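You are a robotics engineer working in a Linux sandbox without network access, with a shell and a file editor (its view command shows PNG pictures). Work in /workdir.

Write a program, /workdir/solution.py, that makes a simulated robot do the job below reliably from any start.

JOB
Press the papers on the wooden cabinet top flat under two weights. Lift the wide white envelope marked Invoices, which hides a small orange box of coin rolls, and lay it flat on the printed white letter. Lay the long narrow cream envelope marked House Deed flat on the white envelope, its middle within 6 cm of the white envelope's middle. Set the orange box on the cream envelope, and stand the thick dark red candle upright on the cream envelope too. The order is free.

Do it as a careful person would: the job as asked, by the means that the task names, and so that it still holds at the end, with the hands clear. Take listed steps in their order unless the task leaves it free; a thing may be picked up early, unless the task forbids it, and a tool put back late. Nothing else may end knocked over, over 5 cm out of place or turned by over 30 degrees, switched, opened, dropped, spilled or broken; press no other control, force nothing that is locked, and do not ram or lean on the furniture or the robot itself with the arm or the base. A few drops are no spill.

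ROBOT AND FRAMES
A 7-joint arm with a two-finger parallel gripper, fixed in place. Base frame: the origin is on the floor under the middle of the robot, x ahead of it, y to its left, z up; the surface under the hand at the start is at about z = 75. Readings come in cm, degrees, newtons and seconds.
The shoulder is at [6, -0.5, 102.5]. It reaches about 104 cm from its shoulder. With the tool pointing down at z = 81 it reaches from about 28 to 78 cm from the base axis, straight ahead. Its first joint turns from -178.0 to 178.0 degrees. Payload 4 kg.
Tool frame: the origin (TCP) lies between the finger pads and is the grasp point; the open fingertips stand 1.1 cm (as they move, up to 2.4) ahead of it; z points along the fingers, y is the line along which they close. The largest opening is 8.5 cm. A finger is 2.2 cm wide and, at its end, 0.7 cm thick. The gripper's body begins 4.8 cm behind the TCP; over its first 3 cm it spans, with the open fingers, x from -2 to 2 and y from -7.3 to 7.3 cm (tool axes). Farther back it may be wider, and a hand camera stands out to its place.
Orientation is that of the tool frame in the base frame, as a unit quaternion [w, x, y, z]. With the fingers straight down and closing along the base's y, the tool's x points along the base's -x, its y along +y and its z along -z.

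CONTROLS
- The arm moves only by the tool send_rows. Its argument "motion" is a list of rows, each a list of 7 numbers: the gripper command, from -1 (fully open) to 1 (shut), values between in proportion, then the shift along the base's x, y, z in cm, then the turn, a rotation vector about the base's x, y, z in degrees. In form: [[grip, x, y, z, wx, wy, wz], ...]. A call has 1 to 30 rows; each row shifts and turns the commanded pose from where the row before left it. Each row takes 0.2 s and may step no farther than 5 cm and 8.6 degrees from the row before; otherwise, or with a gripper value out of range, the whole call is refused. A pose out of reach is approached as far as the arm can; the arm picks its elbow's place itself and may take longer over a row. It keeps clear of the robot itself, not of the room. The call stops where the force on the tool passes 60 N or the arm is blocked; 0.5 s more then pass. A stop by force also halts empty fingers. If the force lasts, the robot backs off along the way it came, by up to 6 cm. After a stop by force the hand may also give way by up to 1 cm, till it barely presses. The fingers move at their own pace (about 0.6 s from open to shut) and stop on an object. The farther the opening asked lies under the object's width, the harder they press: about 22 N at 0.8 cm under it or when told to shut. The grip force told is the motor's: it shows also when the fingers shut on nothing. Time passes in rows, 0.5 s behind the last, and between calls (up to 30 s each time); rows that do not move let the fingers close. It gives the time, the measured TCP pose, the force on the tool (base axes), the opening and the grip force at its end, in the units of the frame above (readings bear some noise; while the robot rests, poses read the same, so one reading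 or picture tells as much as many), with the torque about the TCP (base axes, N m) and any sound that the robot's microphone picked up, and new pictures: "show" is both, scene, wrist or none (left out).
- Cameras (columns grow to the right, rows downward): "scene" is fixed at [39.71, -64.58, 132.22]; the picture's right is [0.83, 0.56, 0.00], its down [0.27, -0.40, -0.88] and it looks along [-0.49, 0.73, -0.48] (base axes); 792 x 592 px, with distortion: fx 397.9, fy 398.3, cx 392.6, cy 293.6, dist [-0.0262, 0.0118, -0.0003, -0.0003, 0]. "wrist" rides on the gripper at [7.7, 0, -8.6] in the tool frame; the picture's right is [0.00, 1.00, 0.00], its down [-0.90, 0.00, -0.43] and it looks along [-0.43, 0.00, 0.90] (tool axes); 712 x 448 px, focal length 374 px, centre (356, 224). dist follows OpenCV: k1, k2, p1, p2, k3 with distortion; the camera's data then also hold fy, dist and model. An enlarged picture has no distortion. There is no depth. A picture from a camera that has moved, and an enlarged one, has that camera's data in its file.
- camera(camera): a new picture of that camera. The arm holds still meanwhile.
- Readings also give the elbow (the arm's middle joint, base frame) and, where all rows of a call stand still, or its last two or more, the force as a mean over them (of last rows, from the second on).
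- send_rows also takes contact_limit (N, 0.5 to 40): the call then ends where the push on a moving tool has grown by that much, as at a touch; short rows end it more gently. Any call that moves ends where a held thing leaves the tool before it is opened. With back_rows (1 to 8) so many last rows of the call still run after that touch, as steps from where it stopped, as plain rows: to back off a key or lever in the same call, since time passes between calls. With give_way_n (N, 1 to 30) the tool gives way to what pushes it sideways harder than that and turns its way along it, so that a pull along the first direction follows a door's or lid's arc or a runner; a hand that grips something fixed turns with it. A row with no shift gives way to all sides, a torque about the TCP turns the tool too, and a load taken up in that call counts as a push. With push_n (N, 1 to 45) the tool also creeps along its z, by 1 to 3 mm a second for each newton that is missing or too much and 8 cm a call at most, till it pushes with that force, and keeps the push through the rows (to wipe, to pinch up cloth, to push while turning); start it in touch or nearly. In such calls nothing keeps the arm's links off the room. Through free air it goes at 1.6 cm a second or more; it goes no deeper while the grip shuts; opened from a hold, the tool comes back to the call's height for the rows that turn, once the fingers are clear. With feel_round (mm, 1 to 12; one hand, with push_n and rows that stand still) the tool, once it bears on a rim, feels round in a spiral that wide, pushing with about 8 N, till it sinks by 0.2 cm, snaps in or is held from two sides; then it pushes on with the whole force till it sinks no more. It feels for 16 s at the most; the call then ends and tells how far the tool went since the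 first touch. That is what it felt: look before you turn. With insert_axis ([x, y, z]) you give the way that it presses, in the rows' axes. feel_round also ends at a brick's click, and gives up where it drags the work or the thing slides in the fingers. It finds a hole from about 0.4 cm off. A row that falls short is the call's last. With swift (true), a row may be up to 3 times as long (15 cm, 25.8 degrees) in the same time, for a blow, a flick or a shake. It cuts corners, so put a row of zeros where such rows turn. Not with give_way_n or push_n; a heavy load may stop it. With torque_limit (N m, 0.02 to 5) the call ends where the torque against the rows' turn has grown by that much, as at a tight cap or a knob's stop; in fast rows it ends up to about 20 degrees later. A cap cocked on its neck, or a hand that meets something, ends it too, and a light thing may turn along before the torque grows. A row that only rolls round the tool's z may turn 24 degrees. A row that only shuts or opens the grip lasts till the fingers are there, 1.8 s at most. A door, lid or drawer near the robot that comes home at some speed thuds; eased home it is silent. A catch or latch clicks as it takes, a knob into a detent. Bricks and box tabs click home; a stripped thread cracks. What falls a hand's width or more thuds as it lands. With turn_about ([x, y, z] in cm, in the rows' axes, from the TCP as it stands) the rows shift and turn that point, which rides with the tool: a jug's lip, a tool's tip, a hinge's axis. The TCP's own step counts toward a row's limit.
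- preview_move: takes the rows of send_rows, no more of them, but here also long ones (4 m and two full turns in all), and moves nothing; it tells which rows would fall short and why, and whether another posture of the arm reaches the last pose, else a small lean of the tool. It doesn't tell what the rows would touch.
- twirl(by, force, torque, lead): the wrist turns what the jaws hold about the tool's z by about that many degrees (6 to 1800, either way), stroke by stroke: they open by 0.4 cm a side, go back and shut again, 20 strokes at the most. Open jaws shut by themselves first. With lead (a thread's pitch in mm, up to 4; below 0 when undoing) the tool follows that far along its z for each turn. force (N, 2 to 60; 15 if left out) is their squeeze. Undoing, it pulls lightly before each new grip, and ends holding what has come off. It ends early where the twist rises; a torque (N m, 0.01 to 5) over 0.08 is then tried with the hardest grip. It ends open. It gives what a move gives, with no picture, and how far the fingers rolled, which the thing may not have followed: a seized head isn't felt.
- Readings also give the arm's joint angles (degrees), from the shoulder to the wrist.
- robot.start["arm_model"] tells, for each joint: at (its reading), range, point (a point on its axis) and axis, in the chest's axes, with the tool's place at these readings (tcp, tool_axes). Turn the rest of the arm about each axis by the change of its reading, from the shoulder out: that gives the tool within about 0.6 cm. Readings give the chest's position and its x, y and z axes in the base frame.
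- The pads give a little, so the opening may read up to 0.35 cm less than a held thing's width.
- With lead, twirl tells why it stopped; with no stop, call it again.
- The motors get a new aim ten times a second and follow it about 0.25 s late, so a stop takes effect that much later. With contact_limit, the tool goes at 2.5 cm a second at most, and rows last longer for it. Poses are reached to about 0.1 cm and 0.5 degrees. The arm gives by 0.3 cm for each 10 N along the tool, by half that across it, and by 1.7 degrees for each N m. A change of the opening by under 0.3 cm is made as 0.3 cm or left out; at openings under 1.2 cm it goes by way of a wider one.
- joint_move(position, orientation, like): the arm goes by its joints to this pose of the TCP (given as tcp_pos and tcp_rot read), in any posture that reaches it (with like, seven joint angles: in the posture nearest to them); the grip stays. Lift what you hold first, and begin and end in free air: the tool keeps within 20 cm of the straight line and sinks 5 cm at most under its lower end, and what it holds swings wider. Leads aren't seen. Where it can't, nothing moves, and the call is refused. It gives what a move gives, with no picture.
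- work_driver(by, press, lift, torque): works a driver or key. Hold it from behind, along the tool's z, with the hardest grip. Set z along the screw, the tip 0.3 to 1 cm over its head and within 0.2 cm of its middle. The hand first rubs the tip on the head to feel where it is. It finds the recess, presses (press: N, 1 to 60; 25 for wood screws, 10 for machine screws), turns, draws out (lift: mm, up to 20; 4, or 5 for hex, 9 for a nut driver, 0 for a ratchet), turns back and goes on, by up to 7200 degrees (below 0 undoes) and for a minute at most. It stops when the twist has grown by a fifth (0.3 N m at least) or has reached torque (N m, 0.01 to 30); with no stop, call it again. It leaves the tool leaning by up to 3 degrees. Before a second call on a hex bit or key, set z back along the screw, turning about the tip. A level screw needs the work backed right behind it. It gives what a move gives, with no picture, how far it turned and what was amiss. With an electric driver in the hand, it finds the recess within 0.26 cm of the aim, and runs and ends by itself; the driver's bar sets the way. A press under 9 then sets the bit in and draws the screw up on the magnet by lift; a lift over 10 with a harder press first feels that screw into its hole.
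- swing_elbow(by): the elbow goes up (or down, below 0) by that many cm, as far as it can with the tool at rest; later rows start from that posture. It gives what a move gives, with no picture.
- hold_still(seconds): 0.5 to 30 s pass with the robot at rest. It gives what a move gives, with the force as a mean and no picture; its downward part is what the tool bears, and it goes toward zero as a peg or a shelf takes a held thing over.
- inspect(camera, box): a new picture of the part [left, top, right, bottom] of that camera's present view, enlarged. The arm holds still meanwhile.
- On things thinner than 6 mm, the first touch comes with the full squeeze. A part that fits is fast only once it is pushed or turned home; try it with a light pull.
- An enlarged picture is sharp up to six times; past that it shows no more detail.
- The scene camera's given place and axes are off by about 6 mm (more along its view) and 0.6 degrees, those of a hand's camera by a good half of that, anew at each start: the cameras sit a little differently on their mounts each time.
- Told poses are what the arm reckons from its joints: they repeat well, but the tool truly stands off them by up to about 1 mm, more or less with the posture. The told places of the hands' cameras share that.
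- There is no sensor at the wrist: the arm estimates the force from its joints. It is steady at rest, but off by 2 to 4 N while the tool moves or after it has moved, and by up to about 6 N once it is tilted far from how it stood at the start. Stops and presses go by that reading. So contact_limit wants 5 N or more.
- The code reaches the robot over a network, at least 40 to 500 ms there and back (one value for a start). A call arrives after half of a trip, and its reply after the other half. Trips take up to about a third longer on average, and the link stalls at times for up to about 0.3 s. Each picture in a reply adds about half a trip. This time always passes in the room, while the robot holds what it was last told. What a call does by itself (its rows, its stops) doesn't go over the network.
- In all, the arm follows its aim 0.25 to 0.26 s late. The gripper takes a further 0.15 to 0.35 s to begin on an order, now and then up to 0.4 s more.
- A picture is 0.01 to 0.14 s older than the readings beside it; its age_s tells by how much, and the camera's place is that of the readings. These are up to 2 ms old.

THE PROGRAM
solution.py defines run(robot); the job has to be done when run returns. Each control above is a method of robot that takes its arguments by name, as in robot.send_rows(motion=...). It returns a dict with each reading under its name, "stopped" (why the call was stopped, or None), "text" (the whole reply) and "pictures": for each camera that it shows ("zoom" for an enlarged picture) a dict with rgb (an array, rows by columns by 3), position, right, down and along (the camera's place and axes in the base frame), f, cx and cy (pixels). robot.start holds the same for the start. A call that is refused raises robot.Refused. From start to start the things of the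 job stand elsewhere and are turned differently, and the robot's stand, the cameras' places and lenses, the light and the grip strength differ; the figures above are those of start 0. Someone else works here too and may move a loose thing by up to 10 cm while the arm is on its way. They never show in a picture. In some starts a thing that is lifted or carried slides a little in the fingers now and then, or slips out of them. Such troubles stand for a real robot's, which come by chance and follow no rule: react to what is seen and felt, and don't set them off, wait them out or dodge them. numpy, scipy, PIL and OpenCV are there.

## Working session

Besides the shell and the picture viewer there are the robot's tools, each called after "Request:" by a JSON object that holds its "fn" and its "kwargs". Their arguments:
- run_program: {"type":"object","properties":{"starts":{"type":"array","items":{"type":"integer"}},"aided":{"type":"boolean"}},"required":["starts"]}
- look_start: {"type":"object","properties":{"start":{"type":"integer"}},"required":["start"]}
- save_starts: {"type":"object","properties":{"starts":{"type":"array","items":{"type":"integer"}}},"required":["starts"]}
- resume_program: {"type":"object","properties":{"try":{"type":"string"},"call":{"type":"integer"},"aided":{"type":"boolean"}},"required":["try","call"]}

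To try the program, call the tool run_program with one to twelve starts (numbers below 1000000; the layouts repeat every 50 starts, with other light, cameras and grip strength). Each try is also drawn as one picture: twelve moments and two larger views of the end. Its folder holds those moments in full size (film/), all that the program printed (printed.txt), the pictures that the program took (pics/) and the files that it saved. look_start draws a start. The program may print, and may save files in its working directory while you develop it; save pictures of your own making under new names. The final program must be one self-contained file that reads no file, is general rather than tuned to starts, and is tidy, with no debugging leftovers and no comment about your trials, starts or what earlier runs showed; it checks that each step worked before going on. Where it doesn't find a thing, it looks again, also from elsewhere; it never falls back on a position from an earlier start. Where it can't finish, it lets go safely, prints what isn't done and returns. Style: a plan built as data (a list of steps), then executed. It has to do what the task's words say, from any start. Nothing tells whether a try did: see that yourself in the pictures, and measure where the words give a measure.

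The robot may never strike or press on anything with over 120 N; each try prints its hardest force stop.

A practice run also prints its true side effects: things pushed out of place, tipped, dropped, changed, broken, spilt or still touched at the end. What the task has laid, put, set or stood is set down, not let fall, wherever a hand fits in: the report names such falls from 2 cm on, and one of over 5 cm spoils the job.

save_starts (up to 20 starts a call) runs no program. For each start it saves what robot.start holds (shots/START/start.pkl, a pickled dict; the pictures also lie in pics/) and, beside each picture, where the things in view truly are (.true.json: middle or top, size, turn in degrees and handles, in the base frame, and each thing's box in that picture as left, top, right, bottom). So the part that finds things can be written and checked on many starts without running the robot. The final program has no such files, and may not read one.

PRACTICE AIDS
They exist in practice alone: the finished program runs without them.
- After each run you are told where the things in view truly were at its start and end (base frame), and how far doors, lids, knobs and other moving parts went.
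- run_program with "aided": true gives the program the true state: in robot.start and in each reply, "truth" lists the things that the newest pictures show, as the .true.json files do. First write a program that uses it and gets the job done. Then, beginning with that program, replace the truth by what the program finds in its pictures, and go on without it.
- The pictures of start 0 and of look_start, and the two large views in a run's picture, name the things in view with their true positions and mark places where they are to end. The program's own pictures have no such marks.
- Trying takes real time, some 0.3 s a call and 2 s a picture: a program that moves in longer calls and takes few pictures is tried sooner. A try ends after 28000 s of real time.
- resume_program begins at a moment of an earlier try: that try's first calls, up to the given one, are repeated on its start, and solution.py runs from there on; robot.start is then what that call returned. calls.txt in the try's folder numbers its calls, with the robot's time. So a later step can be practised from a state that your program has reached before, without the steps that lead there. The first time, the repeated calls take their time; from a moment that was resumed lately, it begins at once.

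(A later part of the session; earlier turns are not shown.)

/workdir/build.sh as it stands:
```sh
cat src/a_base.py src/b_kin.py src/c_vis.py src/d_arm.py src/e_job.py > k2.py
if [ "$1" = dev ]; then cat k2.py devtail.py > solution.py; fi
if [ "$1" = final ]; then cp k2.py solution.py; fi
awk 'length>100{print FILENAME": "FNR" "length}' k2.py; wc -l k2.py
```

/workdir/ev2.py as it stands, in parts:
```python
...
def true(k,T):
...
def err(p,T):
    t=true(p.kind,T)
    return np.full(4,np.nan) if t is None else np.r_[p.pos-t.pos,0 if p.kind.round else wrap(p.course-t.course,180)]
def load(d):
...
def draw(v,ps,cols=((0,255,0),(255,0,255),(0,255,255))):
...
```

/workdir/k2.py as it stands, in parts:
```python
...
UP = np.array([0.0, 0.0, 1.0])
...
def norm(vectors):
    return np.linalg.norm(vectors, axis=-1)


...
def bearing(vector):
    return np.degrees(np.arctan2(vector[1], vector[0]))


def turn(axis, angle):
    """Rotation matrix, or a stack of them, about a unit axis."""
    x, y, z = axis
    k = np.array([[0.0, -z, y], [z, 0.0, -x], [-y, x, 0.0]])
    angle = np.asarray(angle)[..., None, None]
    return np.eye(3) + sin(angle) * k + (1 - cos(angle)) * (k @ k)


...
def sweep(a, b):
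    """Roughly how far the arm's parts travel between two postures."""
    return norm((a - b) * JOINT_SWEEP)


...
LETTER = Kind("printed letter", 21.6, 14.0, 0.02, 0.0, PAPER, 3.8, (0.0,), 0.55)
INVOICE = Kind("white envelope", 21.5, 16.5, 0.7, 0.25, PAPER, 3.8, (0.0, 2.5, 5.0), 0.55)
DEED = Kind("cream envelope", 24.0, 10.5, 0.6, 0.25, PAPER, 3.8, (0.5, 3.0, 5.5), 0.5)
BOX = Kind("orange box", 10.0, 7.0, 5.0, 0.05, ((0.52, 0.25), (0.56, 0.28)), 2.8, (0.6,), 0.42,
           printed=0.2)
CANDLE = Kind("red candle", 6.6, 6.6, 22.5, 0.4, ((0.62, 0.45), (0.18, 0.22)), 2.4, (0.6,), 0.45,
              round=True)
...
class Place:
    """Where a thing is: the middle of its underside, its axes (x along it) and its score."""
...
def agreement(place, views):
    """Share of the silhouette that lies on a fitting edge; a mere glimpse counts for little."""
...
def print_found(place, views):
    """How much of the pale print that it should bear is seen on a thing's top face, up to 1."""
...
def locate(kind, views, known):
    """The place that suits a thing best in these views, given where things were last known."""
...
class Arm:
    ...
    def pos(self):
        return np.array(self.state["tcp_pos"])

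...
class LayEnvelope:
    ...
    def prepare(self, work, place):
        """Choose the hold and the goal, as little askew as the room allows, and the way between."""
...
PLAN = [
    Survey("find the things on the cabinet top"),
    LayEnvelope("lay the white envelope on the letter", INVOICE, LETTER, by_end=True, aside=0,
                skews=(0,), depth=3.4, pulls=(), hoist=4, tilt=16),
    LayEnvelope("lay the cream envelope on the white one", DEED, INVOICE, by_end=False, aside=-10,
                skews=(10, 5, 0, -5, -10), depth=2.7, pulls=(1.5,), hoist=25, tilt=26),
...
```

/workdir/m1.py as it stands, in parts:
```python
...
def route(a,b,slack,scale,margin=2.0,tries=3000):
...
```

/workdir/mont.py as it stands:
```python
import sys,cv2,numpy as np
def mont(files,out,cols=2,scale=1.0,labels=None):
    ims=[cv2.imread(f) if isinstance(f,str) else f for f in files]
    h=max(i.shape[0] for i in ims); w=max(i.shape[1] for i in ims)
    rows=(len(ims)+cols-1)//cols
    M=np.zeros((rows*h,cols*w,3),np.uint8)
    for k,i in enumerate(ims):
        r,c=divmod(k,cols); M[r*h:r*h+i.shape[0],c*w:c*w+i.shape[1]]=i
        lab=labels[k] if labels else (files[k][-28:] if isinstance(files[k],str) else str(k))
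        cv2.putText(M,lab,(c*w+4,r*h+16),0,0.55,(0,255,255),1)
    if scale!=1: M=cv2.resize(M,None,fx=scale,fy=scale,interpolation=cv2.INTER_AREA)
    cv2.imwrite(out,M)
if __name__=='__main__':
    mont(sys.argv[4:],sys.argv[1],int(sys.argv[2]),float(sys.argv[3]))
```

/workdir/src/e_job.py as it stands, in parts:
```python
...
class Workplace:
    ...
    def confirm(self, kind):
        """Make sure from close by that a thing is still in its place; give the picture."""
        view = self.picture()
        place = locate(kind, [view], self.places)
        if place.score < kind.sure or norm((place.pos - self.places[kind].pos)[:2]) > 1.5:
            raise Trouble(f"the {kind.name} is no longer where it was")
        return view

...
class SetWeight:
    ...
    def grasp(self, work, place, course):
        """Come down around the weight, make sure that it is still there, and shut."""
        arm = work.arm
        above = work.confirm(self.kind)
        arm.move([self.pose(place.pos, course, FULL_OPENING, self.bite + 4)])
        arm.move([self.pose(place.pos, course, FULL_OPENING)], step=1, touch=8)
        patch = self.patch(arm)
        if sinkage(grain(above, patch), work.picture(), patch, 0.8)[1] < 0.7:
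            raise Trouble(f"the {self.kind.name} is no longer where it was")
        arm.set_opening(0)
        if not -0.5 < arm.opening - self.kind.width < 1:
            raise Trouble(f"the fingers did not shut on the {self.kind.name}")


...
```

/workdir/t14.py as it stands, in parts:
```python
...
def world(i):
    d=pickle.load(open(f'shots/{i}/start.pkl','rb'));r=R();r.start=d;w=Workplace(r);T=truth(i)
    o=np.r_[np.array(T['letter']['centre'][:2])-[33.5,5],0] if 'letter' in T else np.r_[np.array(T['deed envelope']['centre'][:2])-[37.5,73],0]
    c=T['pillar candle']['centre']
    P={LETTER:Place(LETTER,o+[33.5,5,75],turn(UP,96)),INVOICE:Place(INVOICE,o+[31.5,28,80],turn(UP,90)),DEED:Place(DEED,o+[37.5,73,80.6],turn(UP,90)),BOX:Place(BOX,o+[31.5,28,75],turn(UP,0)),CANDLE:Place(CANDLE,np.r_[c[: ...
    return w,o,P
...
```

```bash
cd /workdir && cat > t34.py <<'E'
from ev2 import *
from mont import mont
S=[s for s in load('runs/022_start4') if 300<s['t']<340 and s['kind'] is BOX]
ims=[];labs=[]
for s in S:
    vs=s['mk']();p=locate(BOX,vs,s['known']);t=true(BOX,s['truth'])
    print(s['t'],len(vs),p.score,err(p,s['truth']),'print',print_found(p,vs),'true',agreement(t,vs),print_found(t,vs),vs[-1].eye)
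    for v in vs[-2:]: ims.append(draw(v,[p,t,s['known'][CANDLE]]));labs.append(str(s['t']))
mont(ims[:4],'v/a.png',2,1,labs)
E
python3 t34.py
```

```text
304.9 1 0.66825082751516 [-0.27 -0.12 -0.02 -0.11] print 1.0 true 0.5370883677508085 1.0 [38.37 17.69 96.15]
325.3 2 0.5985870376448488 [-0.17 -0.11 -0.03 -0.04] print 1.0 true 0.48701082113188565 1.0 [ 28.05  31.74 111.54]
338.9 1 0.3477354416394348 [-0.82 -0.14 -0.    0.15] print 1.0 true 0.1937013623538545 1.0 [54.23 27.14 96.12]
```

View /workdir/v/a.png

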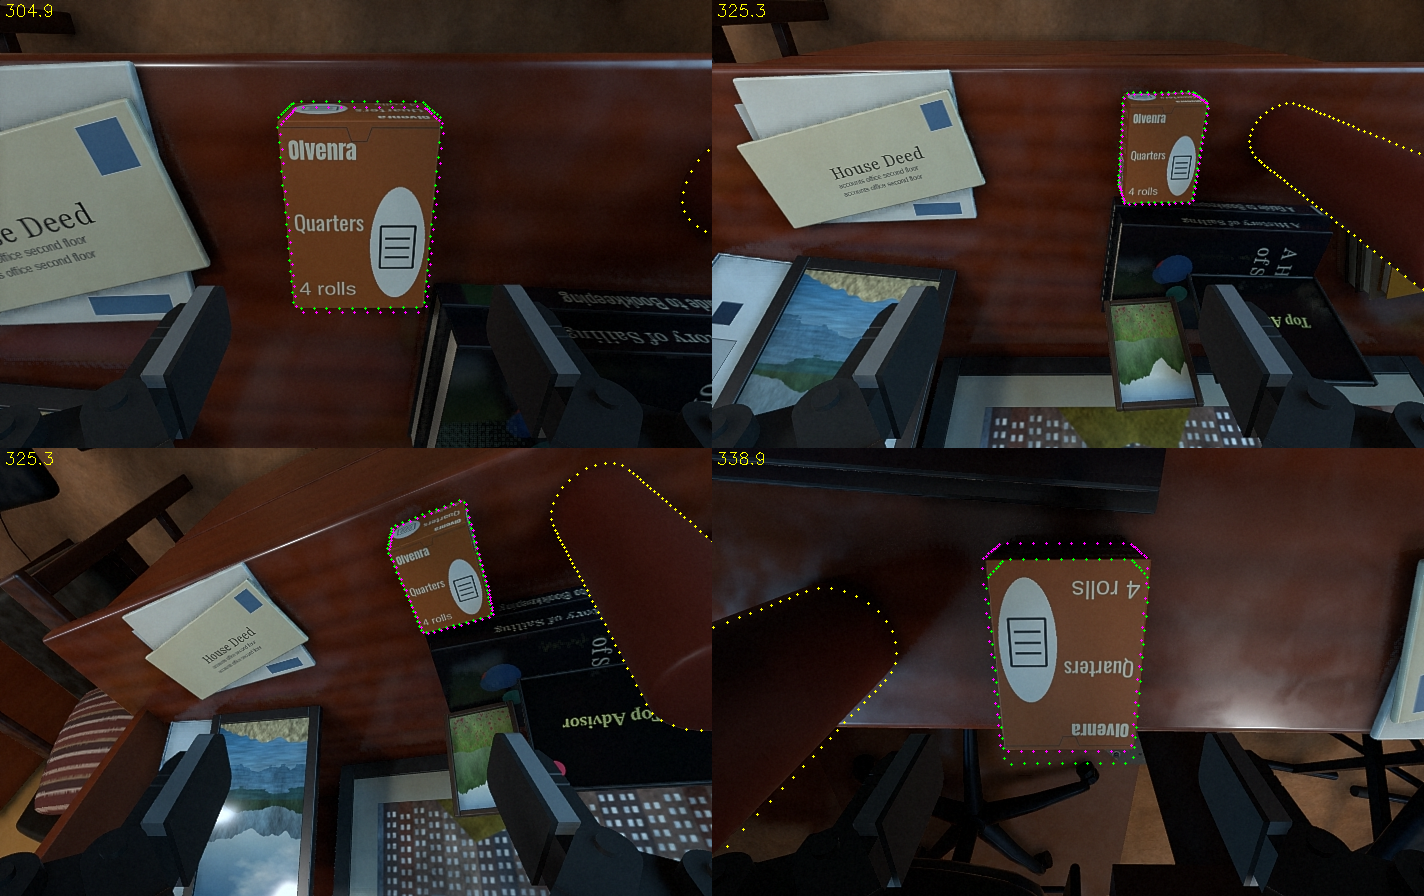

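```bash
cd /workdir && cat > t35.py <<'E'
from ev2 import *
import os,k2
from multiprocessing import Pool
def job(d):
    out=[]
    try: S=load(d)
    except Exception: return out
    for s in S:
        if len(s['views'])!=1: continue
        k=s['kind'];vs=s['mk']();p=locate(k,vs,s['known']);e=err(p,s['truth'])
        # what would an empty spot score?  expect the thing 9 cm beside, and look only there
        g=k2.guesses;k2.guesses=lambda *a,**kk:[];fs=[]
        for sh in ((0,9,0),(0,-9,0)):
            q=s['known'][k];q=Place(k,q.pos+sh,q.rot);f=locate(k,vs,{**s['known'],k:q})
            fs.append(f.score if norm((f.pos-q.pos)[:2])<1.5 else 0)
        k2.guesses=g
        out.append((k.name,d[5:],p.score,norm(e[:2]),round(bearing(vs[0].axes[2])),max(fs)))
    return out
if __name__=='__main__':
    ds=[d for d in sorted(glob.glob('runs/0[12]*_start*')) if os.path.exists(d+'/dev.pkl')]
    R=sum(Pool(2).map(job,ds),[])
    for k in (INVOICE,DEED,BOX,CANDLE):
        r=sorted((x for x in R if x[0]==k.name),key=lambda x:x[2])
        print(k.name,len(r),'empty max',np.sort([x[5] for x in r])[-4:],'err max',np.sort([x[3] for x in r])[-3:]);print('   ',' '.join('%.2f/%d'%(x[2],x[4]) for x in r[:14]),'...',' '.join('%.2f/%d'%(x[2],x[4]) for x in r[-3:]))
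E
export OMP_NUM_THREADS=1; time python3 t35.py;  grep -h "SINK 0.8" runs/0[12]*/log.txt | awk '{print $5}' | tr -d ']' | sort -n | tr '\n' ' '
```

```text
white envelope 32 empty max [0.53 0.54 0.54 0.56] err max [0.46 0.47 0.53]
    0.90/63 0.90/63 0.90/63 0.90/63 0.91/63 0.91/63 0.91/64 0.91/64 0.92/63 0.92/63 0.92/63 0.92/63 0.92/63 0.92/63 ... 0.94/63 0.94/64 0.94/63
cream envelope 32 empty max [0.62 0.63 0.64 0.65] err max [0.39 0.45 0.47]
    0.64/-37 0.64/-37 0.65/-32 0.66/-32 0.67/-32 0.67/-37 0.67/-32 0.67/-32 0.68/-32 0.68/-27 0.69/-27 0.69/-27 0.71/-22 0.72/-26 ... 0.76/-16 0.76/-16 0.77/-16
orange box 45 empty max [0.   0.04 0.04 0.26] err max [36.33 42.39 53.5 ]
    0.07/-90 0.08/-92 0.18/-90 0.35/-179 0.36/-179 0.36/-179 0.37/-179 0.37/-178 0.59/-90 0.59/-1 0.60/-1 0.61/-13 0.65/0 0.65/-1 ... 0.75/-1 0.75/0 0.77/0
red candle 33 empty max [0.54 0.55 0.56 0.57] err max [0.66 0.71 0.74]
    0.64/-61 0.66/-60 0.68/-60 0.68/-59 0.70/-59 0.71/-60 0.71/-60 0.72/-60 0.72/-60 0.72/-60 0.72/-61 0.72/-60 0.73/-61 0.73/-60 ... 0.81/-61 0.81/-61 0.82/-61
0.17 0.21 0.68 0.81 0.82 0.84 0.85 0.85 0.85 0.86 0.86 0.86 0.86 0.86 0.87 0.87 0.87 0.87 0.87 0.87 0.87 0.87 0.88 0.88 0.88 0.88 0.88 0.88 0.89 0.89 0.89 0.89 0.89 0.89 0.89 0.89 0.89 0.89 0.89 0.89 0.89 0.9 0.9 0.9 0.9 0.9 0.9 0.91 0.91 0.91 0.91 0.91 0.92 0.92 0.92 0.92 0.92 0.93 0.93 0.93 0.93 0.93 0.93 0.93 0.93 0.94 0.94 0.94 0.94 0.94 0.94 0.95 
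real	1m5.506s
user	1m52.142s
sys	0m1.773s
```

```bash
cd /workdir && python3 - <<'E'
p='src/e_job.py';s=open(p).read()
s=s.replace('''        if place.score < kind.sure or norm((place.pos - self.places[kind].pos)[:2]) > 1.5:
''','''        if place.score < 0.6 * kind.sure or norm((place.pos - self.places[kind].pos)[:2]) > 1.5:
''')
s=s.replace("patch, 0.8)[1] < 0.7:","patch, 0.8)[1] < 0.5:")
open(p,'w').write(s)
E
sh build.sh dev; cat t15.py; grep -l "SEE coin 1 0.[01]" runs/0*/log.txt; ls shots | tr '\n' ' '
```

```text
1131 k2.py
from t14 import *
for i in (0,2,1,6,4):
  for cy in ((44.6,28),(54.2,27.7),(54.2,33)):
    w,o,P=world(i);P[CANDLE]=Place(CANDLE,o+[cy[1],cy[0],75],np.eye(3));w.places=P;w.origin=o+[24.8,5,75]
    for s in PLAN[1:3]:
        t=time.time();src,goal,slack,route=s.prepare(w,P[s.kind]);room=w.room(s.kind)
        if s.kind is DEED or cy[0]<50: print(o[:2],cy,s.kind.name,'skew',src.skew,'course',round(goal.course),*room.posture(s.taking(src),-1),*room.posture(s.leaving(s.rim(goal,src.skew)),-1),len(route),round(time.time()-t,1))
        P[s.kind]=goal
0 1 10 11 12 13 14 15 16 17 18 19 2 20 21 22 23 24 25 26 27 28 29 3 4 5 6 7 8 9 
```

```bash
cd /workdir && cat t14.py | head -30; grep "SEE coin 1" runs/0*/log.txt | awk '$5<0.3' | head; cat > t36.py <<'E'
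# planner failure rate for the deed carry, with the true places of every shown layout
from t14 import *
import k2
from multiprocessing import Pool
def job(i):
    w,o,P=world(i);w.places=P;w.origin=o+[24.8,5,75];P[INVOICE]=Place(INVOICE,P[LETTER].top,turn(UP,91));out=[]
    for r in range(int(sys.argv[1])):
        t=time.time()
        try: src,goal,slack,route=PLAN[2].prepare(w,P[DEED]);out.append((len(route),time.time()-t,src.skew,goal.course,sum(sweep(a,b) for a,b in zip(route,route[1:]))))
        except Trouble as e: out.append((0,time.time()-t,np.nan,np.nan,np.nan))
    out=np.array(out);print(i,o[:2],P[CANDLE].pos[:2]-o[:2],'fail',int((out[:,0]==0).sum()),'time %.1f max %.1f'%(out[:,1].mean(),out[:,1].max()),np.nanmean(out[:,2:],0).round(),flush=True)
if __name__=='__main__': Pool(2).map(job,[int(a) for a in sys.argv[2:]] or range(30),1)
E
```

```text
from k2 import *
import pickle,json,time
np.set_printoptions(precision=1,suppress=True,linewidth=200)
class R: pass
def truth(i):
    T={}
    for c in ('scene','wrist'):
        j=json.load(open(f'shots/{i}/pics/000_{c}.true.json'))
        for t in (j if isinstance(j,list) else j['things']): T[t['name']]=t
    return T
def world(i):
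    d=pickle.load(open(f'shots/{i}/start.pkl','rb'));r=R();r.start=d;w=Workplace(r);T=truth(i)
    o=np.r_[np.array(T['letter']['centre'][:2])-[33.5,5],0] if 'letter' in T else np.r_[np.array(T['deed envelope']['centre'][:2])-[37.5,73],0]
    c=T['pillar candle']['centre']
    P={LETTER:Place(LETTER,o+[33.5,5,75],turn(UP,96)),INVOICE:Place(INVOICE,o+[31.5,28,80],turn(UP,90)),DEED:Place(DEED,o+[37.5,73,80.6],turn(UP,90)),BOX:Place(BOX,o+[31.5,28,75],turn(UP,0)),CANDLE:Place(CANDLE,np.r_[c[:2],75],np.eye(3))}
    return w,o,P
if __name__=='__main__':
  for i in range(30):
    w,o,P=world(i);q=w.arm.joints;room=UNSURVEYED;w.places=P;w.origin=o+[24.5,5,75];true=w.room();f=finger_balls(8.5);out=[];t=time.time()
    for eye,target in SURVEY:
        for tw in (0,-20,-40,20):
            g,gap=room.posture([gaze(eye,target,bearing(target-eye)/2+tw)],1)
            if gap>=ROOMY: break
        else: out.append('skip');continue
        try: r=plan_route(q,g,lambda q:room.gaps(q,f),ROOMY)
        except Trouble: out.append('NOWAY');continue
        L=np.vstack([np.linspace(a,b,40) for a,b in zip([q]+r,r)]);out.append((tw,len(r),round(float(true.gaps(L,f)[:,:-14].min()),1)));q=g
    print(i,o[:2],w.arm.joints,round(float(true.gaps(w.arm.joints[None],f).min()),1),out if i==0 else out[:2],round(time.time()-t,1))
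```

```bash
cd /workdir && export OMP_NUM_THREADS=1; time python3 t36.py 3
```

```text
Traceback (most recent call last):
  File "/workdir/t36.py", line 12, in <module>
    if __name__=='__main__': Pool(2).map(job,[int(a) for a in sys.argv[2:]] or range(30),1)
                                                              ^^^
NameError: name 'sys' is not defined. Did you forget to import 'sys'?

real	0m0.768s
user	0m0.538s
sys	0m0.094s
```

```bash
cd /workdir && sed -i 's/^import k2$/import k2,sys/' t36.py && export OMP_NUM_THREADS=1; time timeout 570 python3 t36.py 2
```

```text
1 [  0. -10.] [30.  54.2] fail 0 time 17.5 max 17.9 [ -5. 121. 143.]
0 [0. 0.] [30.4 53.3] fail 0 time 18.3 max 18.7 [  0. 136. 135.]
2 [ 0. -5.] [28.4 49.2] fail 0 time 13.2 max 13.5 [ 10. 116. 125.]
3 [0. 0.] [32.7 50.6] fail 0 time 14.5 max 16.5 [ 10. 126. 120.]
4 [ 15. -10.] [31.  50.7] fail 0 time 11.6 max 13.0 [ 10.  96. 116.]
5 [0. 0.] [32.2 53.6] fail 0 time 15.7 max 18.8 [ 10. 126. 125.]
6 [ 5. -5.] [28.4 52.2] fail 0 time 16.3 max 16.8 [ -5. 126. 135.]
7 [ 5. -5.] [27.7 44.6] fail 0 time 11.2 max 13.0 [ 10. 106. 132.]
9 [0. 0.] [31.  51.8] fail 0 time 11.1 max 11.6 [ 10. 126. 120.]
8 [0. 0.] [28.2 52.8] fail 0 time 17.7 max 17.9 [ -5. 141. 137.]
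10 [  0. -10.] [32.9 49.6] fail 0 time 13.3 max 16.1 [ 10. 101. 139.]
11 [ 5. -5.] [28.  45.9] fail 0 time 15.5 max 16.4 [ 10. 106. 129.]
12 [ 5. -5.] [28.5 47. ] fail 0 time 15.3 max 16.4 [ 10. 106. 137.]
13 [ 0. -5.] [28.9 52. ] fail 0 time 15.5 max 16.9 [  0. 126. 136.]
14 [  0. -10.] [30.6 52.8] fail 0 time 18.0 max 19.0 [  5. 111. 145.]
15 [ 0. -5.] [27.9 51.7] fail 0 time 12.6 max 13.0 [ -5. 131. 139.]
16 [  0. -10.] [32.7 50.4] fail 0 time 11.5 max 12.0 [ 10. 101. 144.]
17 [ 0. -5.] [30.3 49.8] fail 0 time 12.4 max 12.7 [ 10. 116. 128.]
18 [ 0. -5.] [28.8 51.5] fail 0 time 16.0 max 17.8 [  0. 126. 141.]
19 [  0. -10.] [27.7 51.5] fail 0 time 15.9 max 16.1 [ -5. 121. 144.]
20 [ 0. -5.] [27.8 52.9] fail 0 time 15.6 max 16.2 [-10. 141. 131.]
21 [  0. -10.] [28.2 54.2] fail 0 time 20.9 max 28.3 [-10. 126. 144.]
22 [ 0. -5.] [29.4 52.1] fail 0 time 17.2 max 19.2 [  0. 126. 137.]
23 [0. 0.] [30.6 49.9] fail 0 time 18.3 max 19.6 [ 10. 126. 132.]
24 [ 15. -10.] [28.  48.2] fail 0 time 10.0 max 11.0 [ 10.  96. 105.]
26 [  0. -10.] [30.7 50.4] fail 0 time 17.9 max 18.7 [ 10. 101. 147.]
25 [0. 0.] [32.1 51.7] fail 1 time 20.9 max 24.0 [ 10. 126. 123.]
27 [ 5. -5.] [33.  49.2] fail 0 time 14.9 max 18.3 [ 10. 106. 130.]
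28 [  0. -10.] [27.8 49.6] fail 0 time 19.8 max 19.8 [  5. 111. 135.]
29 [ 0. -5.] [30.1 51.4] fail 1 time 16.1 max 18.8 [  5. 121. 126.]
real	7m53.964s
user	15m2.128s
sys	0m1.875s
```

Request:
{"fn": "run_program", "kwargs": {"starts": [4,6,19,22,25,26,27,28,29], "aided": true}}

```text
start 4: the program ran to its end; ended at 511 s after 238 calls; force stops 0; side effects: none; picture: runs/023_start4/film.png
truly, at the start (base frame, cm): invoice envelope middle [46.5, 18.0, 80.3], turned 0.0 degrees; letter middle [48.5, -5.0, 75.0], its own corners [[42.7, -16.5, 75.0], [56.6, -15.0, 75.0], [54.3, 6.5, 75.0], [40.4, 5.0, 75.0]], 100% lying open; deed envelope middle [52.5, 63.0, 80.9], turned 90.0 degrees; pillar candle middle [46.0, 40.7, 86.2], turned -139.0 degrees; framed lake photo middle [69.5, -7.2, 88.3], turned -97.0 degrees; pale blue award panel middle [68.1, -22.4, 87.7], turned -100.0 degrees; small framed photo middle [67.0, 26.7, 86.2], turned -85.0 degrees
truly, at the end (base frame, cm): invoice envelope middle [48.6, -4.5, 75.4], turned 1.0 degrees; letter middle [48.5, -5.0, 75.0], its own corners [[42.6, -16.4, 75.0], [56.5, -15.0, 75.0], [54.4, 6.5, 75.0], [40.4, 5.1, 75.0]], 100% lying open; deed envelope middle [49.7, -4.8, 76.0], turned 103.0 degrees; coin roll box middle [50.8, -9.8, 78.8], turned 13.0 degrees; pillar candle middle [48.3, 0.7, 87.6], turned -139.0 degrees; framed lake photo middle [69.5, -7.2, 88.3], turned -97.0 degrees; pale blue award panel middle [68.1, -22.4, 87.7], turned -100.0 degrees; small framed photo middle [67.0, 26.7, 86.2], turned -85.0 degrees
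truly, parts that move: chair backrest turns from 0 (shut) to 25 (open) degrees: -0 at the start, -0 to -0 on the way, -0 at the end; lateral file upper drawer slides from 0 (shut) to 360 (open) mm: 0 at the start, 0 to 0 on the way, 0 at the end; hutch fourth door turns from 0 (shut) to 95 (open) degrees: 0 at the start, 0 to 0 on the way, 0 at the end
While trying to set the orange box on the cream envelope: stopped in row 5: the force on the tool changed by as much as was asked; the commanded pose now lies on the row's line, as far along as the tool got.
The papers lie stacked under both weights.

start 6: the program ran to its end; ended at 430 s after 244 calls; force stops 0; side effects: none; picture: runs/023_start6/film.png
truly, at the start (base frame, cm): invoice envelope middle [36.5, 23.0, 80.3], turned 0.0 degrees; letter middle [38.5, 0.0, 75.0], its own corners [[32.7, -11.5, 75.0], [46.6, -10.0, 75.0], [44.3, 11.5, 75.0], [30.4, 10.0, 75.0]], 100% lying open; deed envelope middle [42.5, 68.0, 80.9], turned 90.0 degrees; pillar candle middle [33.4, 47.2, 86.2], turned 58.0 degrees; small framed photo middle [57.0, 31.7, 86.2], turned -85.0 degrees; black award plaque middle [53.5, 43.9, 86.2], turned -92.0 degrees; framed lake photo middle [59.5, -2.2, 88.3], turned -97.0 degrees; book middle [52.2, 39.8, 78.7], turned -93.0 degrees; book middle [51.9, 40.2, 76.2], turned -93.0 degrees; hutch third door middle [47.8, 35.6, 151.0], turned to 0.0 degrees (shut 0.0, open 95.0); framed city print middle [75.5, 40.0, 93.0], turned -90.0 degrees
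truly, at the end (base frame, cm): invoice envelope middle [38.6, -0.2, 75.3], turned 1.0 degrees; letter middle [38.6, 0.1, 75.0], its own corners [[32.8, -11.4, 75.0], [46.7, -9.8, 75.0], [44.4, 11.7, 75.0], [30.5, 10.1, 75.0]], 100% lying open; deed envelope middle [39.0, 0.3, 76.0], turned 133.0 degrees; coin roll box middle [42.3, -3.4, 78.8], turned 43.0 degrees; pillar candle middle [34.8, 4.5, 87.5], turned 58.0 degrees; framed lake photo middle [59.5, -2.2, 88.3], turned -97.0 degrees; pale blue award panel middle [58.1, -17.4, 87.7], turned -100.0 degrees; small framed photo middle [57.0, 31.7, 86.2], turned -85.0 degrees
truly, parts that move: hutch third door turns from 0 (shut) to 95 (open) degrees: 0 at the start, 0 to 0 on the way, 0 at the end; hutch fourth door turns from 0 (shut) to 95 (open) degrees: 0 at the start, 0 to 0 on the way, 0 at the end; lateral file upper drawer slides from 0 (shut) to 360 (open) mm: 0 at the start, 0 to 0 on the way, 0 at the end; hutch second door turns from 0 (shut) to 95 (open) degrees: 0 at the start, 0 to 0 on the way, 0 at the end
The papers lie stacked under both weights.

start 19: the program ran to its end; ended at 494 s after 240 calls; force stops 0; side effects: none; picture: runs/023_start19/film.png
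truly, at the start (base frame, cm): invoice envelope middle [31.5, 18.0, 80.3], turned 0.0 degrees; letter middle [33.5, -5.0, 75.0], its own corners [[27.7, -16.5, 75.0], [41.6, -15.0, 75.0], [39.3, 6.5, 75.0], [25.4, 5.0, 75.0]], 100% lying open; deed envelope middle [37.5, 63.0, 80.9], turned 90.0 degrees; pillar candle middle [27.7, 41.5, 86.2], turned -23.0 degrees; framed lake photo middle [54.5, -7.2, 88.3], turned -97.0 degrees; small framed photo middle [52.0, 26.7, 86.2], turned -85.0 degrees; hutch fourth door middle [42.8, -8.8, 151.0], turned to 0.0 degrees (shut 0.0, open 95.0); hutch third door middle [42.8, 30.6, 151.0], turned to 0.0 degrees (shut 0.0, open 95.0); black award plaque middle [48.5, 38.9, 86.2], turned -92.0 degrees
truly, at the end (base frame, cm): invoice envelope middle [33.6, -4.9, 75.4], turned 1.0 degrees; letter middle [33.5, -5.0, 75.0], its own corners [[27.6, -16.5, 75.0], [41.5, -15.1, 75.0], [39.4, 6.4, 75.0], [25.4, 5.0, 75.0]], 100% lying open; deed envelope middle [34.4, -5.1, 76.0], turned 125.0 degrees; coin roll box middle [37.3, -9.6, 78.8], turned 34.0 degrees; pillar candle middle [30.9, -0.5, 87.6], turned -22.0 degrees; framed lake photo middle [54.5, -7.2, 88.3], turned -97.0 degrees; pale blue award panel middle [53.1, -22.4, 87.7], turned -100.0 degrees
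truly, parts that move: hutch fourth door turns from 0 (shut) to 95 (open) degrees: 0 at the start, 0 to 0 on the way, 0 at the end; hutch third door turns from 0 (shut) to 95 (open) degrees: 0 at the start, 0 to 0 on the way, 0 at the end; lateral file upper drawer slides from 0 (shut) to 360 (open) mm: 0 at the start, 0 to 0 on the way, 0 at the end; hutch second door turns from 0 (shut) to 95 (open) degrees: 0 at the start, 0 to 0 on the way, 0 at the end
While trying to set the orange box on the cream envelope: stopped in row 5: the force on the tool changed by as much as was asked; the commanded pose now lies on the row's line, as far along as the tool got.
The papers lie stacked under both weights.

start 22: the program ran to its end; ended at 488 s after 232 calls; force stops 0; side effects: none; picture: runs/023_start22/film.png
truly, at the start (base frame, cm): invoice envelope middle [31.5, 23.0, 80.3], turned 0.0 degrees; letter middle [33.5, 0.0, 75.0], its own corners [[27.7, -11.5, 75.0], [41.6, -10.0, 75.0], [39.3, 11.5, 75.0], [25.4, 10.0, 75.0]], 100% lying open; deed envelope middle [37.5, 68.0, 80.9], turned 90.0 degrees; pillar candle middle [29.4, 47.1, 86.2], turned 29.0 degrees; small framed photo middle [52.0, 31.7, 86.2], turned -85.0 degrees; framed lake photo middle [54.5, -2.2, 88.3], turned -97.0 degrees; black award plaque middle [48.5, 43.9, 86.2], turned -92.0 degrees; hutch third door middle [42.8, 35.6, 151.0], turned to 0.0 degrees (shut 0.0, open 95.0); hutch fourth door middle [42.8, -3.8, 151.0], turned to 0.0 degrees (shut 0.0, open 95.0); book middle [47.2, 39.8, 78.7], turned -93.0 degrees
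truly, at the end (base frame, cm): invoice envelope middle [33.8, -0.5, 75.4], turned -4.0 degrees; letter middle [33.5, 0.1, 75.0], its own corners [[27.7, -11.4, 75.0], [41.6, -9.9, 75.0], [39.4, 11.6, 75.0], [25.4, 10.1, 75.0]], 100% lying open; deed envelope middle [34.0, -0.1, 76.0], turned 136.0 degrees; coin roll box middle [37.6, -3.6, 78.8], turned 46.0 degrees; pillar candle middle [29.9, 3.7, 87.6], turned 30.0 degrees; framed lake photo middle [54.5, -2.2, 88.3], turned -97.0 degrees; pale blue award panel middle [53.1, -17.4, 87.7], turned -100.0 degrees
truly, parts that move: hutch third door turns from 0 (shut) to 95 (open) degrees: 0 at the start, 0 to 0 on the way, 0 at the end; hutch fourth door turns from 0 (shut) to 95 (open) degrees: 0 at the start, 0 to 0 on the way, 0 at the end; lateral file upper drawer slides from 0 (shut) to 360 (open) mm: 0 at the start, 0 to 0 on the way, 0 at the end; hutch second door turns from 0 (shut) to 95 (open) degrees: 0 at the start, 0 to 0 on the way, 0 at the end
The papers lie stacked under both weights.

start 25: the program ran to its end; ended at 499 s after 232 calls; force stops 0; side effects: none; picture: runs/023_start25/film.png
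truly, at the start (base frame, cm): invoice envelope middle [31.5, 28.0, 80.3], turned 0.0 degrees; letter middle [33.5, 5.0, 75.0], its own corners [[27.7, -6.5, 75.0], [41.6, -5.0, 75.0], [39.3, 16.5, 75.0], [25.4, 15.0, 75.0]], 100% lying open; deed envelope middle [37.5, 73.0, 80.9], turned 90.0 degrees; pillar candle middle [32.1, 51.7, 86.2], turned 118.0 degrees; small framed photo middle [52.0, 36.7, 86.2], turned -85.0 degrees; framed lake photo middle [54.5, 2.8, 88.3], turned -97.0 degrees; black award plaque middle [48.5, 48.9, 86.2], turned -92.0 degrees; book middle [47.2, 44.8, 78.7], turned -93.0 degrees; book middle [46.9, 45.2, 76.2], turned -93.0 degrees; pale blue award panel middle [53.1, -12.4, 87.7], turned -100.0 degrees
truly, at the end (base frame, cm): invoice envelope middle [33.5, 4.8, 75.4], turned 1.0 degrees; letter middle [33.6, 5.2, 75.0], its own corners [[27.8, -6.3, 75.0], [41.7, -4.8, 75.0], [39.3, 16.7, 75.0], [25.4, 15.2, 75.0]], 100% lying open; deed envelope middle [34.1, 4.9, 76.0], turned 133.0 degrees; coin roll box middle [37.5, 1.0, 78.8], turned 43.0 degrees; pillar candle middle [30.0, 9.0, 87.6], turned 117.0 degrees; framed lake photo middle [54.5, 2.8, 88.3], turned -97.0 degrees; pale blue award panel middle [53.1, -12.4, 87.7], turned -100.0 degrees; small framed photo middle [52.0, 36.7, 86.2], turned -85.0 degrees
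truly, parts that move: hutch third door turns from 0 (shut) to 95 (open) degrees: 0 at the start, 0 to 0 on the way, 0 at the end; lateral file upper drawer slides from 0 (shut) to 360 (open) mm: 0 at the start, 0 to 0 on the way, 0 at the end; hutch second door turns from 0 (shut) to 95 (open) degrees: 0 at the start, 0 to 0 on the way, 0 at the end
The papers lie stacked under both weights.

start 26: the program ran to its end; ended at 477 s after 224 calls; force stops 0; side effects: none; picture: runs/023_start26/film.png
truly, at the start (base frame, cm): invoice envelope middle [31.5, 18.0, 80.3], turned 0.0 degrees; letter middle [33.5, -5.0, 75.0], its own corners [[27.7, -16.5, 75.0], [41.6, -15.0, 75.0], [39.3, 6.5, 75.0], [25.4, 5.0, 75.0]], 100% lying open; deed envelope middle [37.5, 63.0, 80.9], turned 90.0 degrees; pillar candle middle [30.7, 40.4, 86.2], turned 175.0 degrees; black award plaque middle [48.5, 38.9, 86.2], turned -92.0 degrees; hutch third door middle [42.8, 30.6, 151.0], turned to 0.0 degrees (shut 0.0, open 95.0); small framed photo middle [52.0, 26.7, 86.2], turned -85.0 degrees
truly, at the end (base frame, cm): invoice envelope middle [33.3, -4.6, 75.4], turned 1.0 degrees; letter middle [33.5, -4.7, 75.0], its own corners [[27.5, -16.1, 75.0], [41.5, -14.8, 75.0], [39.5, 6.7, 75.0], [25.6, 5.4, 75.0]], 100% lying open; deed envelope middle [33.8, -4.6, 76.0], turned 117.0 degrees; coin roll box middle [36.0, -9.3, 78.8], turned 27.0 degrees; pillar candle middle [31.0, 0.4, 87.6], turned 176.0 degrees; framed lake photo middle [54.5, -7.2, 88.3], turned -97.0 degrees; pale blue award panel middle [53.1, -22.4, 87.7], turned -100.0 degrees; hutch fourth door middle [42.8, -8.8, 151.0], turned to 0.0 degrees (shut 0.0, open 95.0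)
truly, parts that move: hutch third door turns from 0 (shut) to 95 (open) degrees: 0 at the start, 0 to 0 on the way, 0 at the end; hutch fourth door turns from 0 (shut) to 95 (open) degrees: 0 at the start, 0 to 0 on the way, 0 at the end; lateral file upper drawer slides from 0 (shut) to 360 (open) mm: 0 at the start, 0 to 0 on the way, 0 at the end; hutch second door turns from 0 (shut) to 95 (open) degrees: 0 at the start, 0 to 0 on the way, 0 at the end
The papers lie stacked under both weights.

start 27: the program ran to its end; ended at 455 s after 230 calls; force stops 0; side effects: none; picture: runs/023_start27/film.png
truly, at the start (base frame, cm): invoice envelope middle [36.5, 23.0, 80.3], turned 0.0 degrees; letter middle [38.5, 0.0, 75.0], its own corners [[32.7, -11.5, 75.0], [46.6, -10.0, 75.0], [44.3, 11.5, 75.0], [30.4, 10.0, 75.0]], 100% lying open; deed envelope middle [42.5, 68.0, 80.9], turned 90.0 degrees; pillar candle middle [38.0, 44.2, 86.2], turned 167.0 degrees; black award plaque middle [53.5, 43.9, 86.2], turned -92.0 degrees; small framed photo middle [57.0, 31.7, 86.2], turned -85.0 degrees; book middle [52.2, 39.8, 78.7], turned -93.0 degrees
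truly, at the end (base frame, cm): invoice envelope middle [38.6, 0.3, 75.4], turned 1.0 degrees; letter middle [38.5, 0.1, 75.0], its own corners [[32.6, -11.3, 75.0], [46.6, -9.9, 75.0], [44.3, 11.6, 75.0], [30.4, 10.2, 75.0]], 100% lying open; deed envelope middle [39.5, 0.2, 76.0], turned 118.0 degrees; coin roll box middle [41.9, -4.1, 78.8], turned 28.0 degrees; pillar candle middle [37.0, 5.1, 87.6], turned 167.0 degrees; framed lake photo middle [59.5, -2.2, 88.3], turned -97.0 degrees; pale blue award panel middle [58.1, -17.4, 87.7], turned -100.0 degrees; hutch fourth door middle [47.8, -3.8, 151.0], turned to 0.0 degrees (shut 0.0, open 95.0); small framed photo middle [57.0, 31.7, 86.2], turned -85.0 degrees
truly, parts that move: hutch fourth door turns from 0 (shut) to 95 (open) degrees: 0 at the start, 0 to 0 on the way, 0 at the end; lateral file upper drawer slides from 0 (shut) to 360 (open) mm: 0 at the start, 0 to 0 on the way, 0 at the end; hutch third door turns from 0 (shut) to 95 (open) degrees: 0 at the start, 0 to 0 on the way, 0 at the end
The papers lie stacked under both weights.

start 28: the program ran to its end; ended at 460 s after 231 calls; force stops 0; side effects: none; picture: runs/023_start28/film.png
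truly, at the start (base frame, cm): invoice envelope middle [31.5, 18.0, 80.3], turned 0.0 degrees; letter middle [33.5, -5.0, 75.0], its own corners [[27.7, -16.5, 75.0], [41.6, -15.0, 75.0], [39.3, 6.5, 75.0], [25.4, 5.0, 75.0]], 100% lying open; deed envelope middle [37.5, 63.0, 80.9], turned 90.0 degrees; pillar candle middle [27.8, 39.6, 86.2], turned -173.0 degrees; framed lake photo middle [54.5, -7.2, 88.3], turned -97.0 degrees; pale blue award panel middle [53.1, -22.4, 87.7], turned -100.0 degrees; small framed photo middle [52.0, 26.7, 86.2], turned -85.0 degrees; black award plaque middle [48.5, 38.9, 86.2], turned -92.0 degrees; book middle [47.2, 34.8, 78.7], turned -93.0 degrees; book middle [46.9, 35.2, 76.2], turned -93.0 degrees
truly, at the end (base frame, cm): invoice envelope middle [33.5, -4.5, 75.4], turned 0.0 degrees; letter middle [33.5, -4.9, 75.0], its own corners [[27.6, -16.3, 75.0], [41.6, -14.9, 75.0], [39.4, 6.6, 75.0], [25.4, 5.2, 75.0]], 100% lying open; deed envelope middle [34.4, -4.6, 76.0], turned 119.0 degrees; coin roll box middle [36.7, -8.9, 78.8], turned 28.0 degrees; pillar candle middle [31.6, 0.5, 87.6], turned -172.0 degrees; framed lake photo middle [54.5, -7.2, 88.3], turned -97.0 degrees; pale blue award panel middle [53.1, -22.4, 87.7], turned -100.0 degrees; hutch fourth door middle [42.8, -8.8, 151.0], turned to 0.0 degrees (shut 0.0, open 95.0); small framed photo middle [52.0, 26.7, 86.2], turned -85.0 degrees
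truly, parts that move: hutch third door turns from 0 (shut) to 95 (open) degrees: 0 at the start, 0 to 0 on the way, 0 at the end; hutch fourth door turns from 0 (shut) to 95 (open) degrees: 0 at the start, 0 to 0 on the way, 0 at the end; lateral file upper drawer slides from 0 (shut) to 360 (open) mm: 0 at the start, 0 to 0 on the way, 0 at the end
The papers lie stacked under both weights.

start 29: the program ran to its end; ended at 472 s after 258 calls; force stops 0; side effects: none; picture: runs/023_start29/film.png
truly, at the start (base frame, cm): invoice envelope middle [31.5, 23.0, 80.3], turned 0.0 degrees; letter middle [33.5, 0.0, 75.0], its own corners [[27.7, -11.5, 75.0], [41.6, -10.0, 75.0], [39.3, 11.5, 75.0], [25.4, 10.0, 75.0]], 100% lying open; deed envelope middle [37.5, 68.0, 80.9], turned 90.0 degrees; pillar candle middle [30.1, 46.4, 86.2], turned 73.0 degrees; black award plaque middle [48.5, 43.9, 86.2], turned -92.0 degrees; small framed photo middle [52.0, 31.7, 86.2], turned -85.0 degrees; book middle [47.2, 39.8, 78.7], turned -93.0 degrees; book middle [46.9, 40.2, 76.2], turned -93.0 degrees; book middle [40.2, 68.6, 79.8], turned -74.0 degrees; book middle [40.1, 68.5, 78.1], turned -71.0 degrees; framed city print middle [70.5, 40.0, 93.0], turned -90.0 degrees
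truly, at the end (base frame, cm): invoice envelope middle [33.6, 0.5, 75.4], turned 0.0 degrees; letter middle [33.5, 0.1, 75.0], its own corners [[27.6, -11.3, 75.0], [41.5, -9.9, 75.0], [39.4, 11.5, 75.0], [25.4, 10.2, 75.0]], 100% lying open; deed envelope middle [34.0, 0.7, 76.0], turned 132.0 degrees; coin roll box middle [37.2, -3.2, 78.8], turned 41.0 degrees; pillar candle middle [30.0, 4.8, 87.6], turned 69.0 degrees; framed lake photo middle [54.5, -2.2, 88.3], turned -97.0 degrees; pale blue award panel middle [53.1, -17.4, 87.7], turned -100.0 degrees
truly, parts that move: hutch third door turns from 0 (shut) to 95 (open) degrees: 0 at the start, 0 to 0 on the way, 0 at the end; hutch fourth door turns from 0 (shut) to 95 (open) degrees: 0 at the start, 0 to 0 on the way, 0 at the end; lateral file upper drawer slides from 0 (shut) to 360 (open) mm: 0 at the start, 0 to 0 on the way, 0 at the end; hutch second door turns from 0 (shut) to 95 (open) degrees: 0 at the start, 0 to 0 on the way, 0 at the end
While trying to stand the candle on the cream envelope: the red candle is slipping.
The papers lie stacked under both weights.
```

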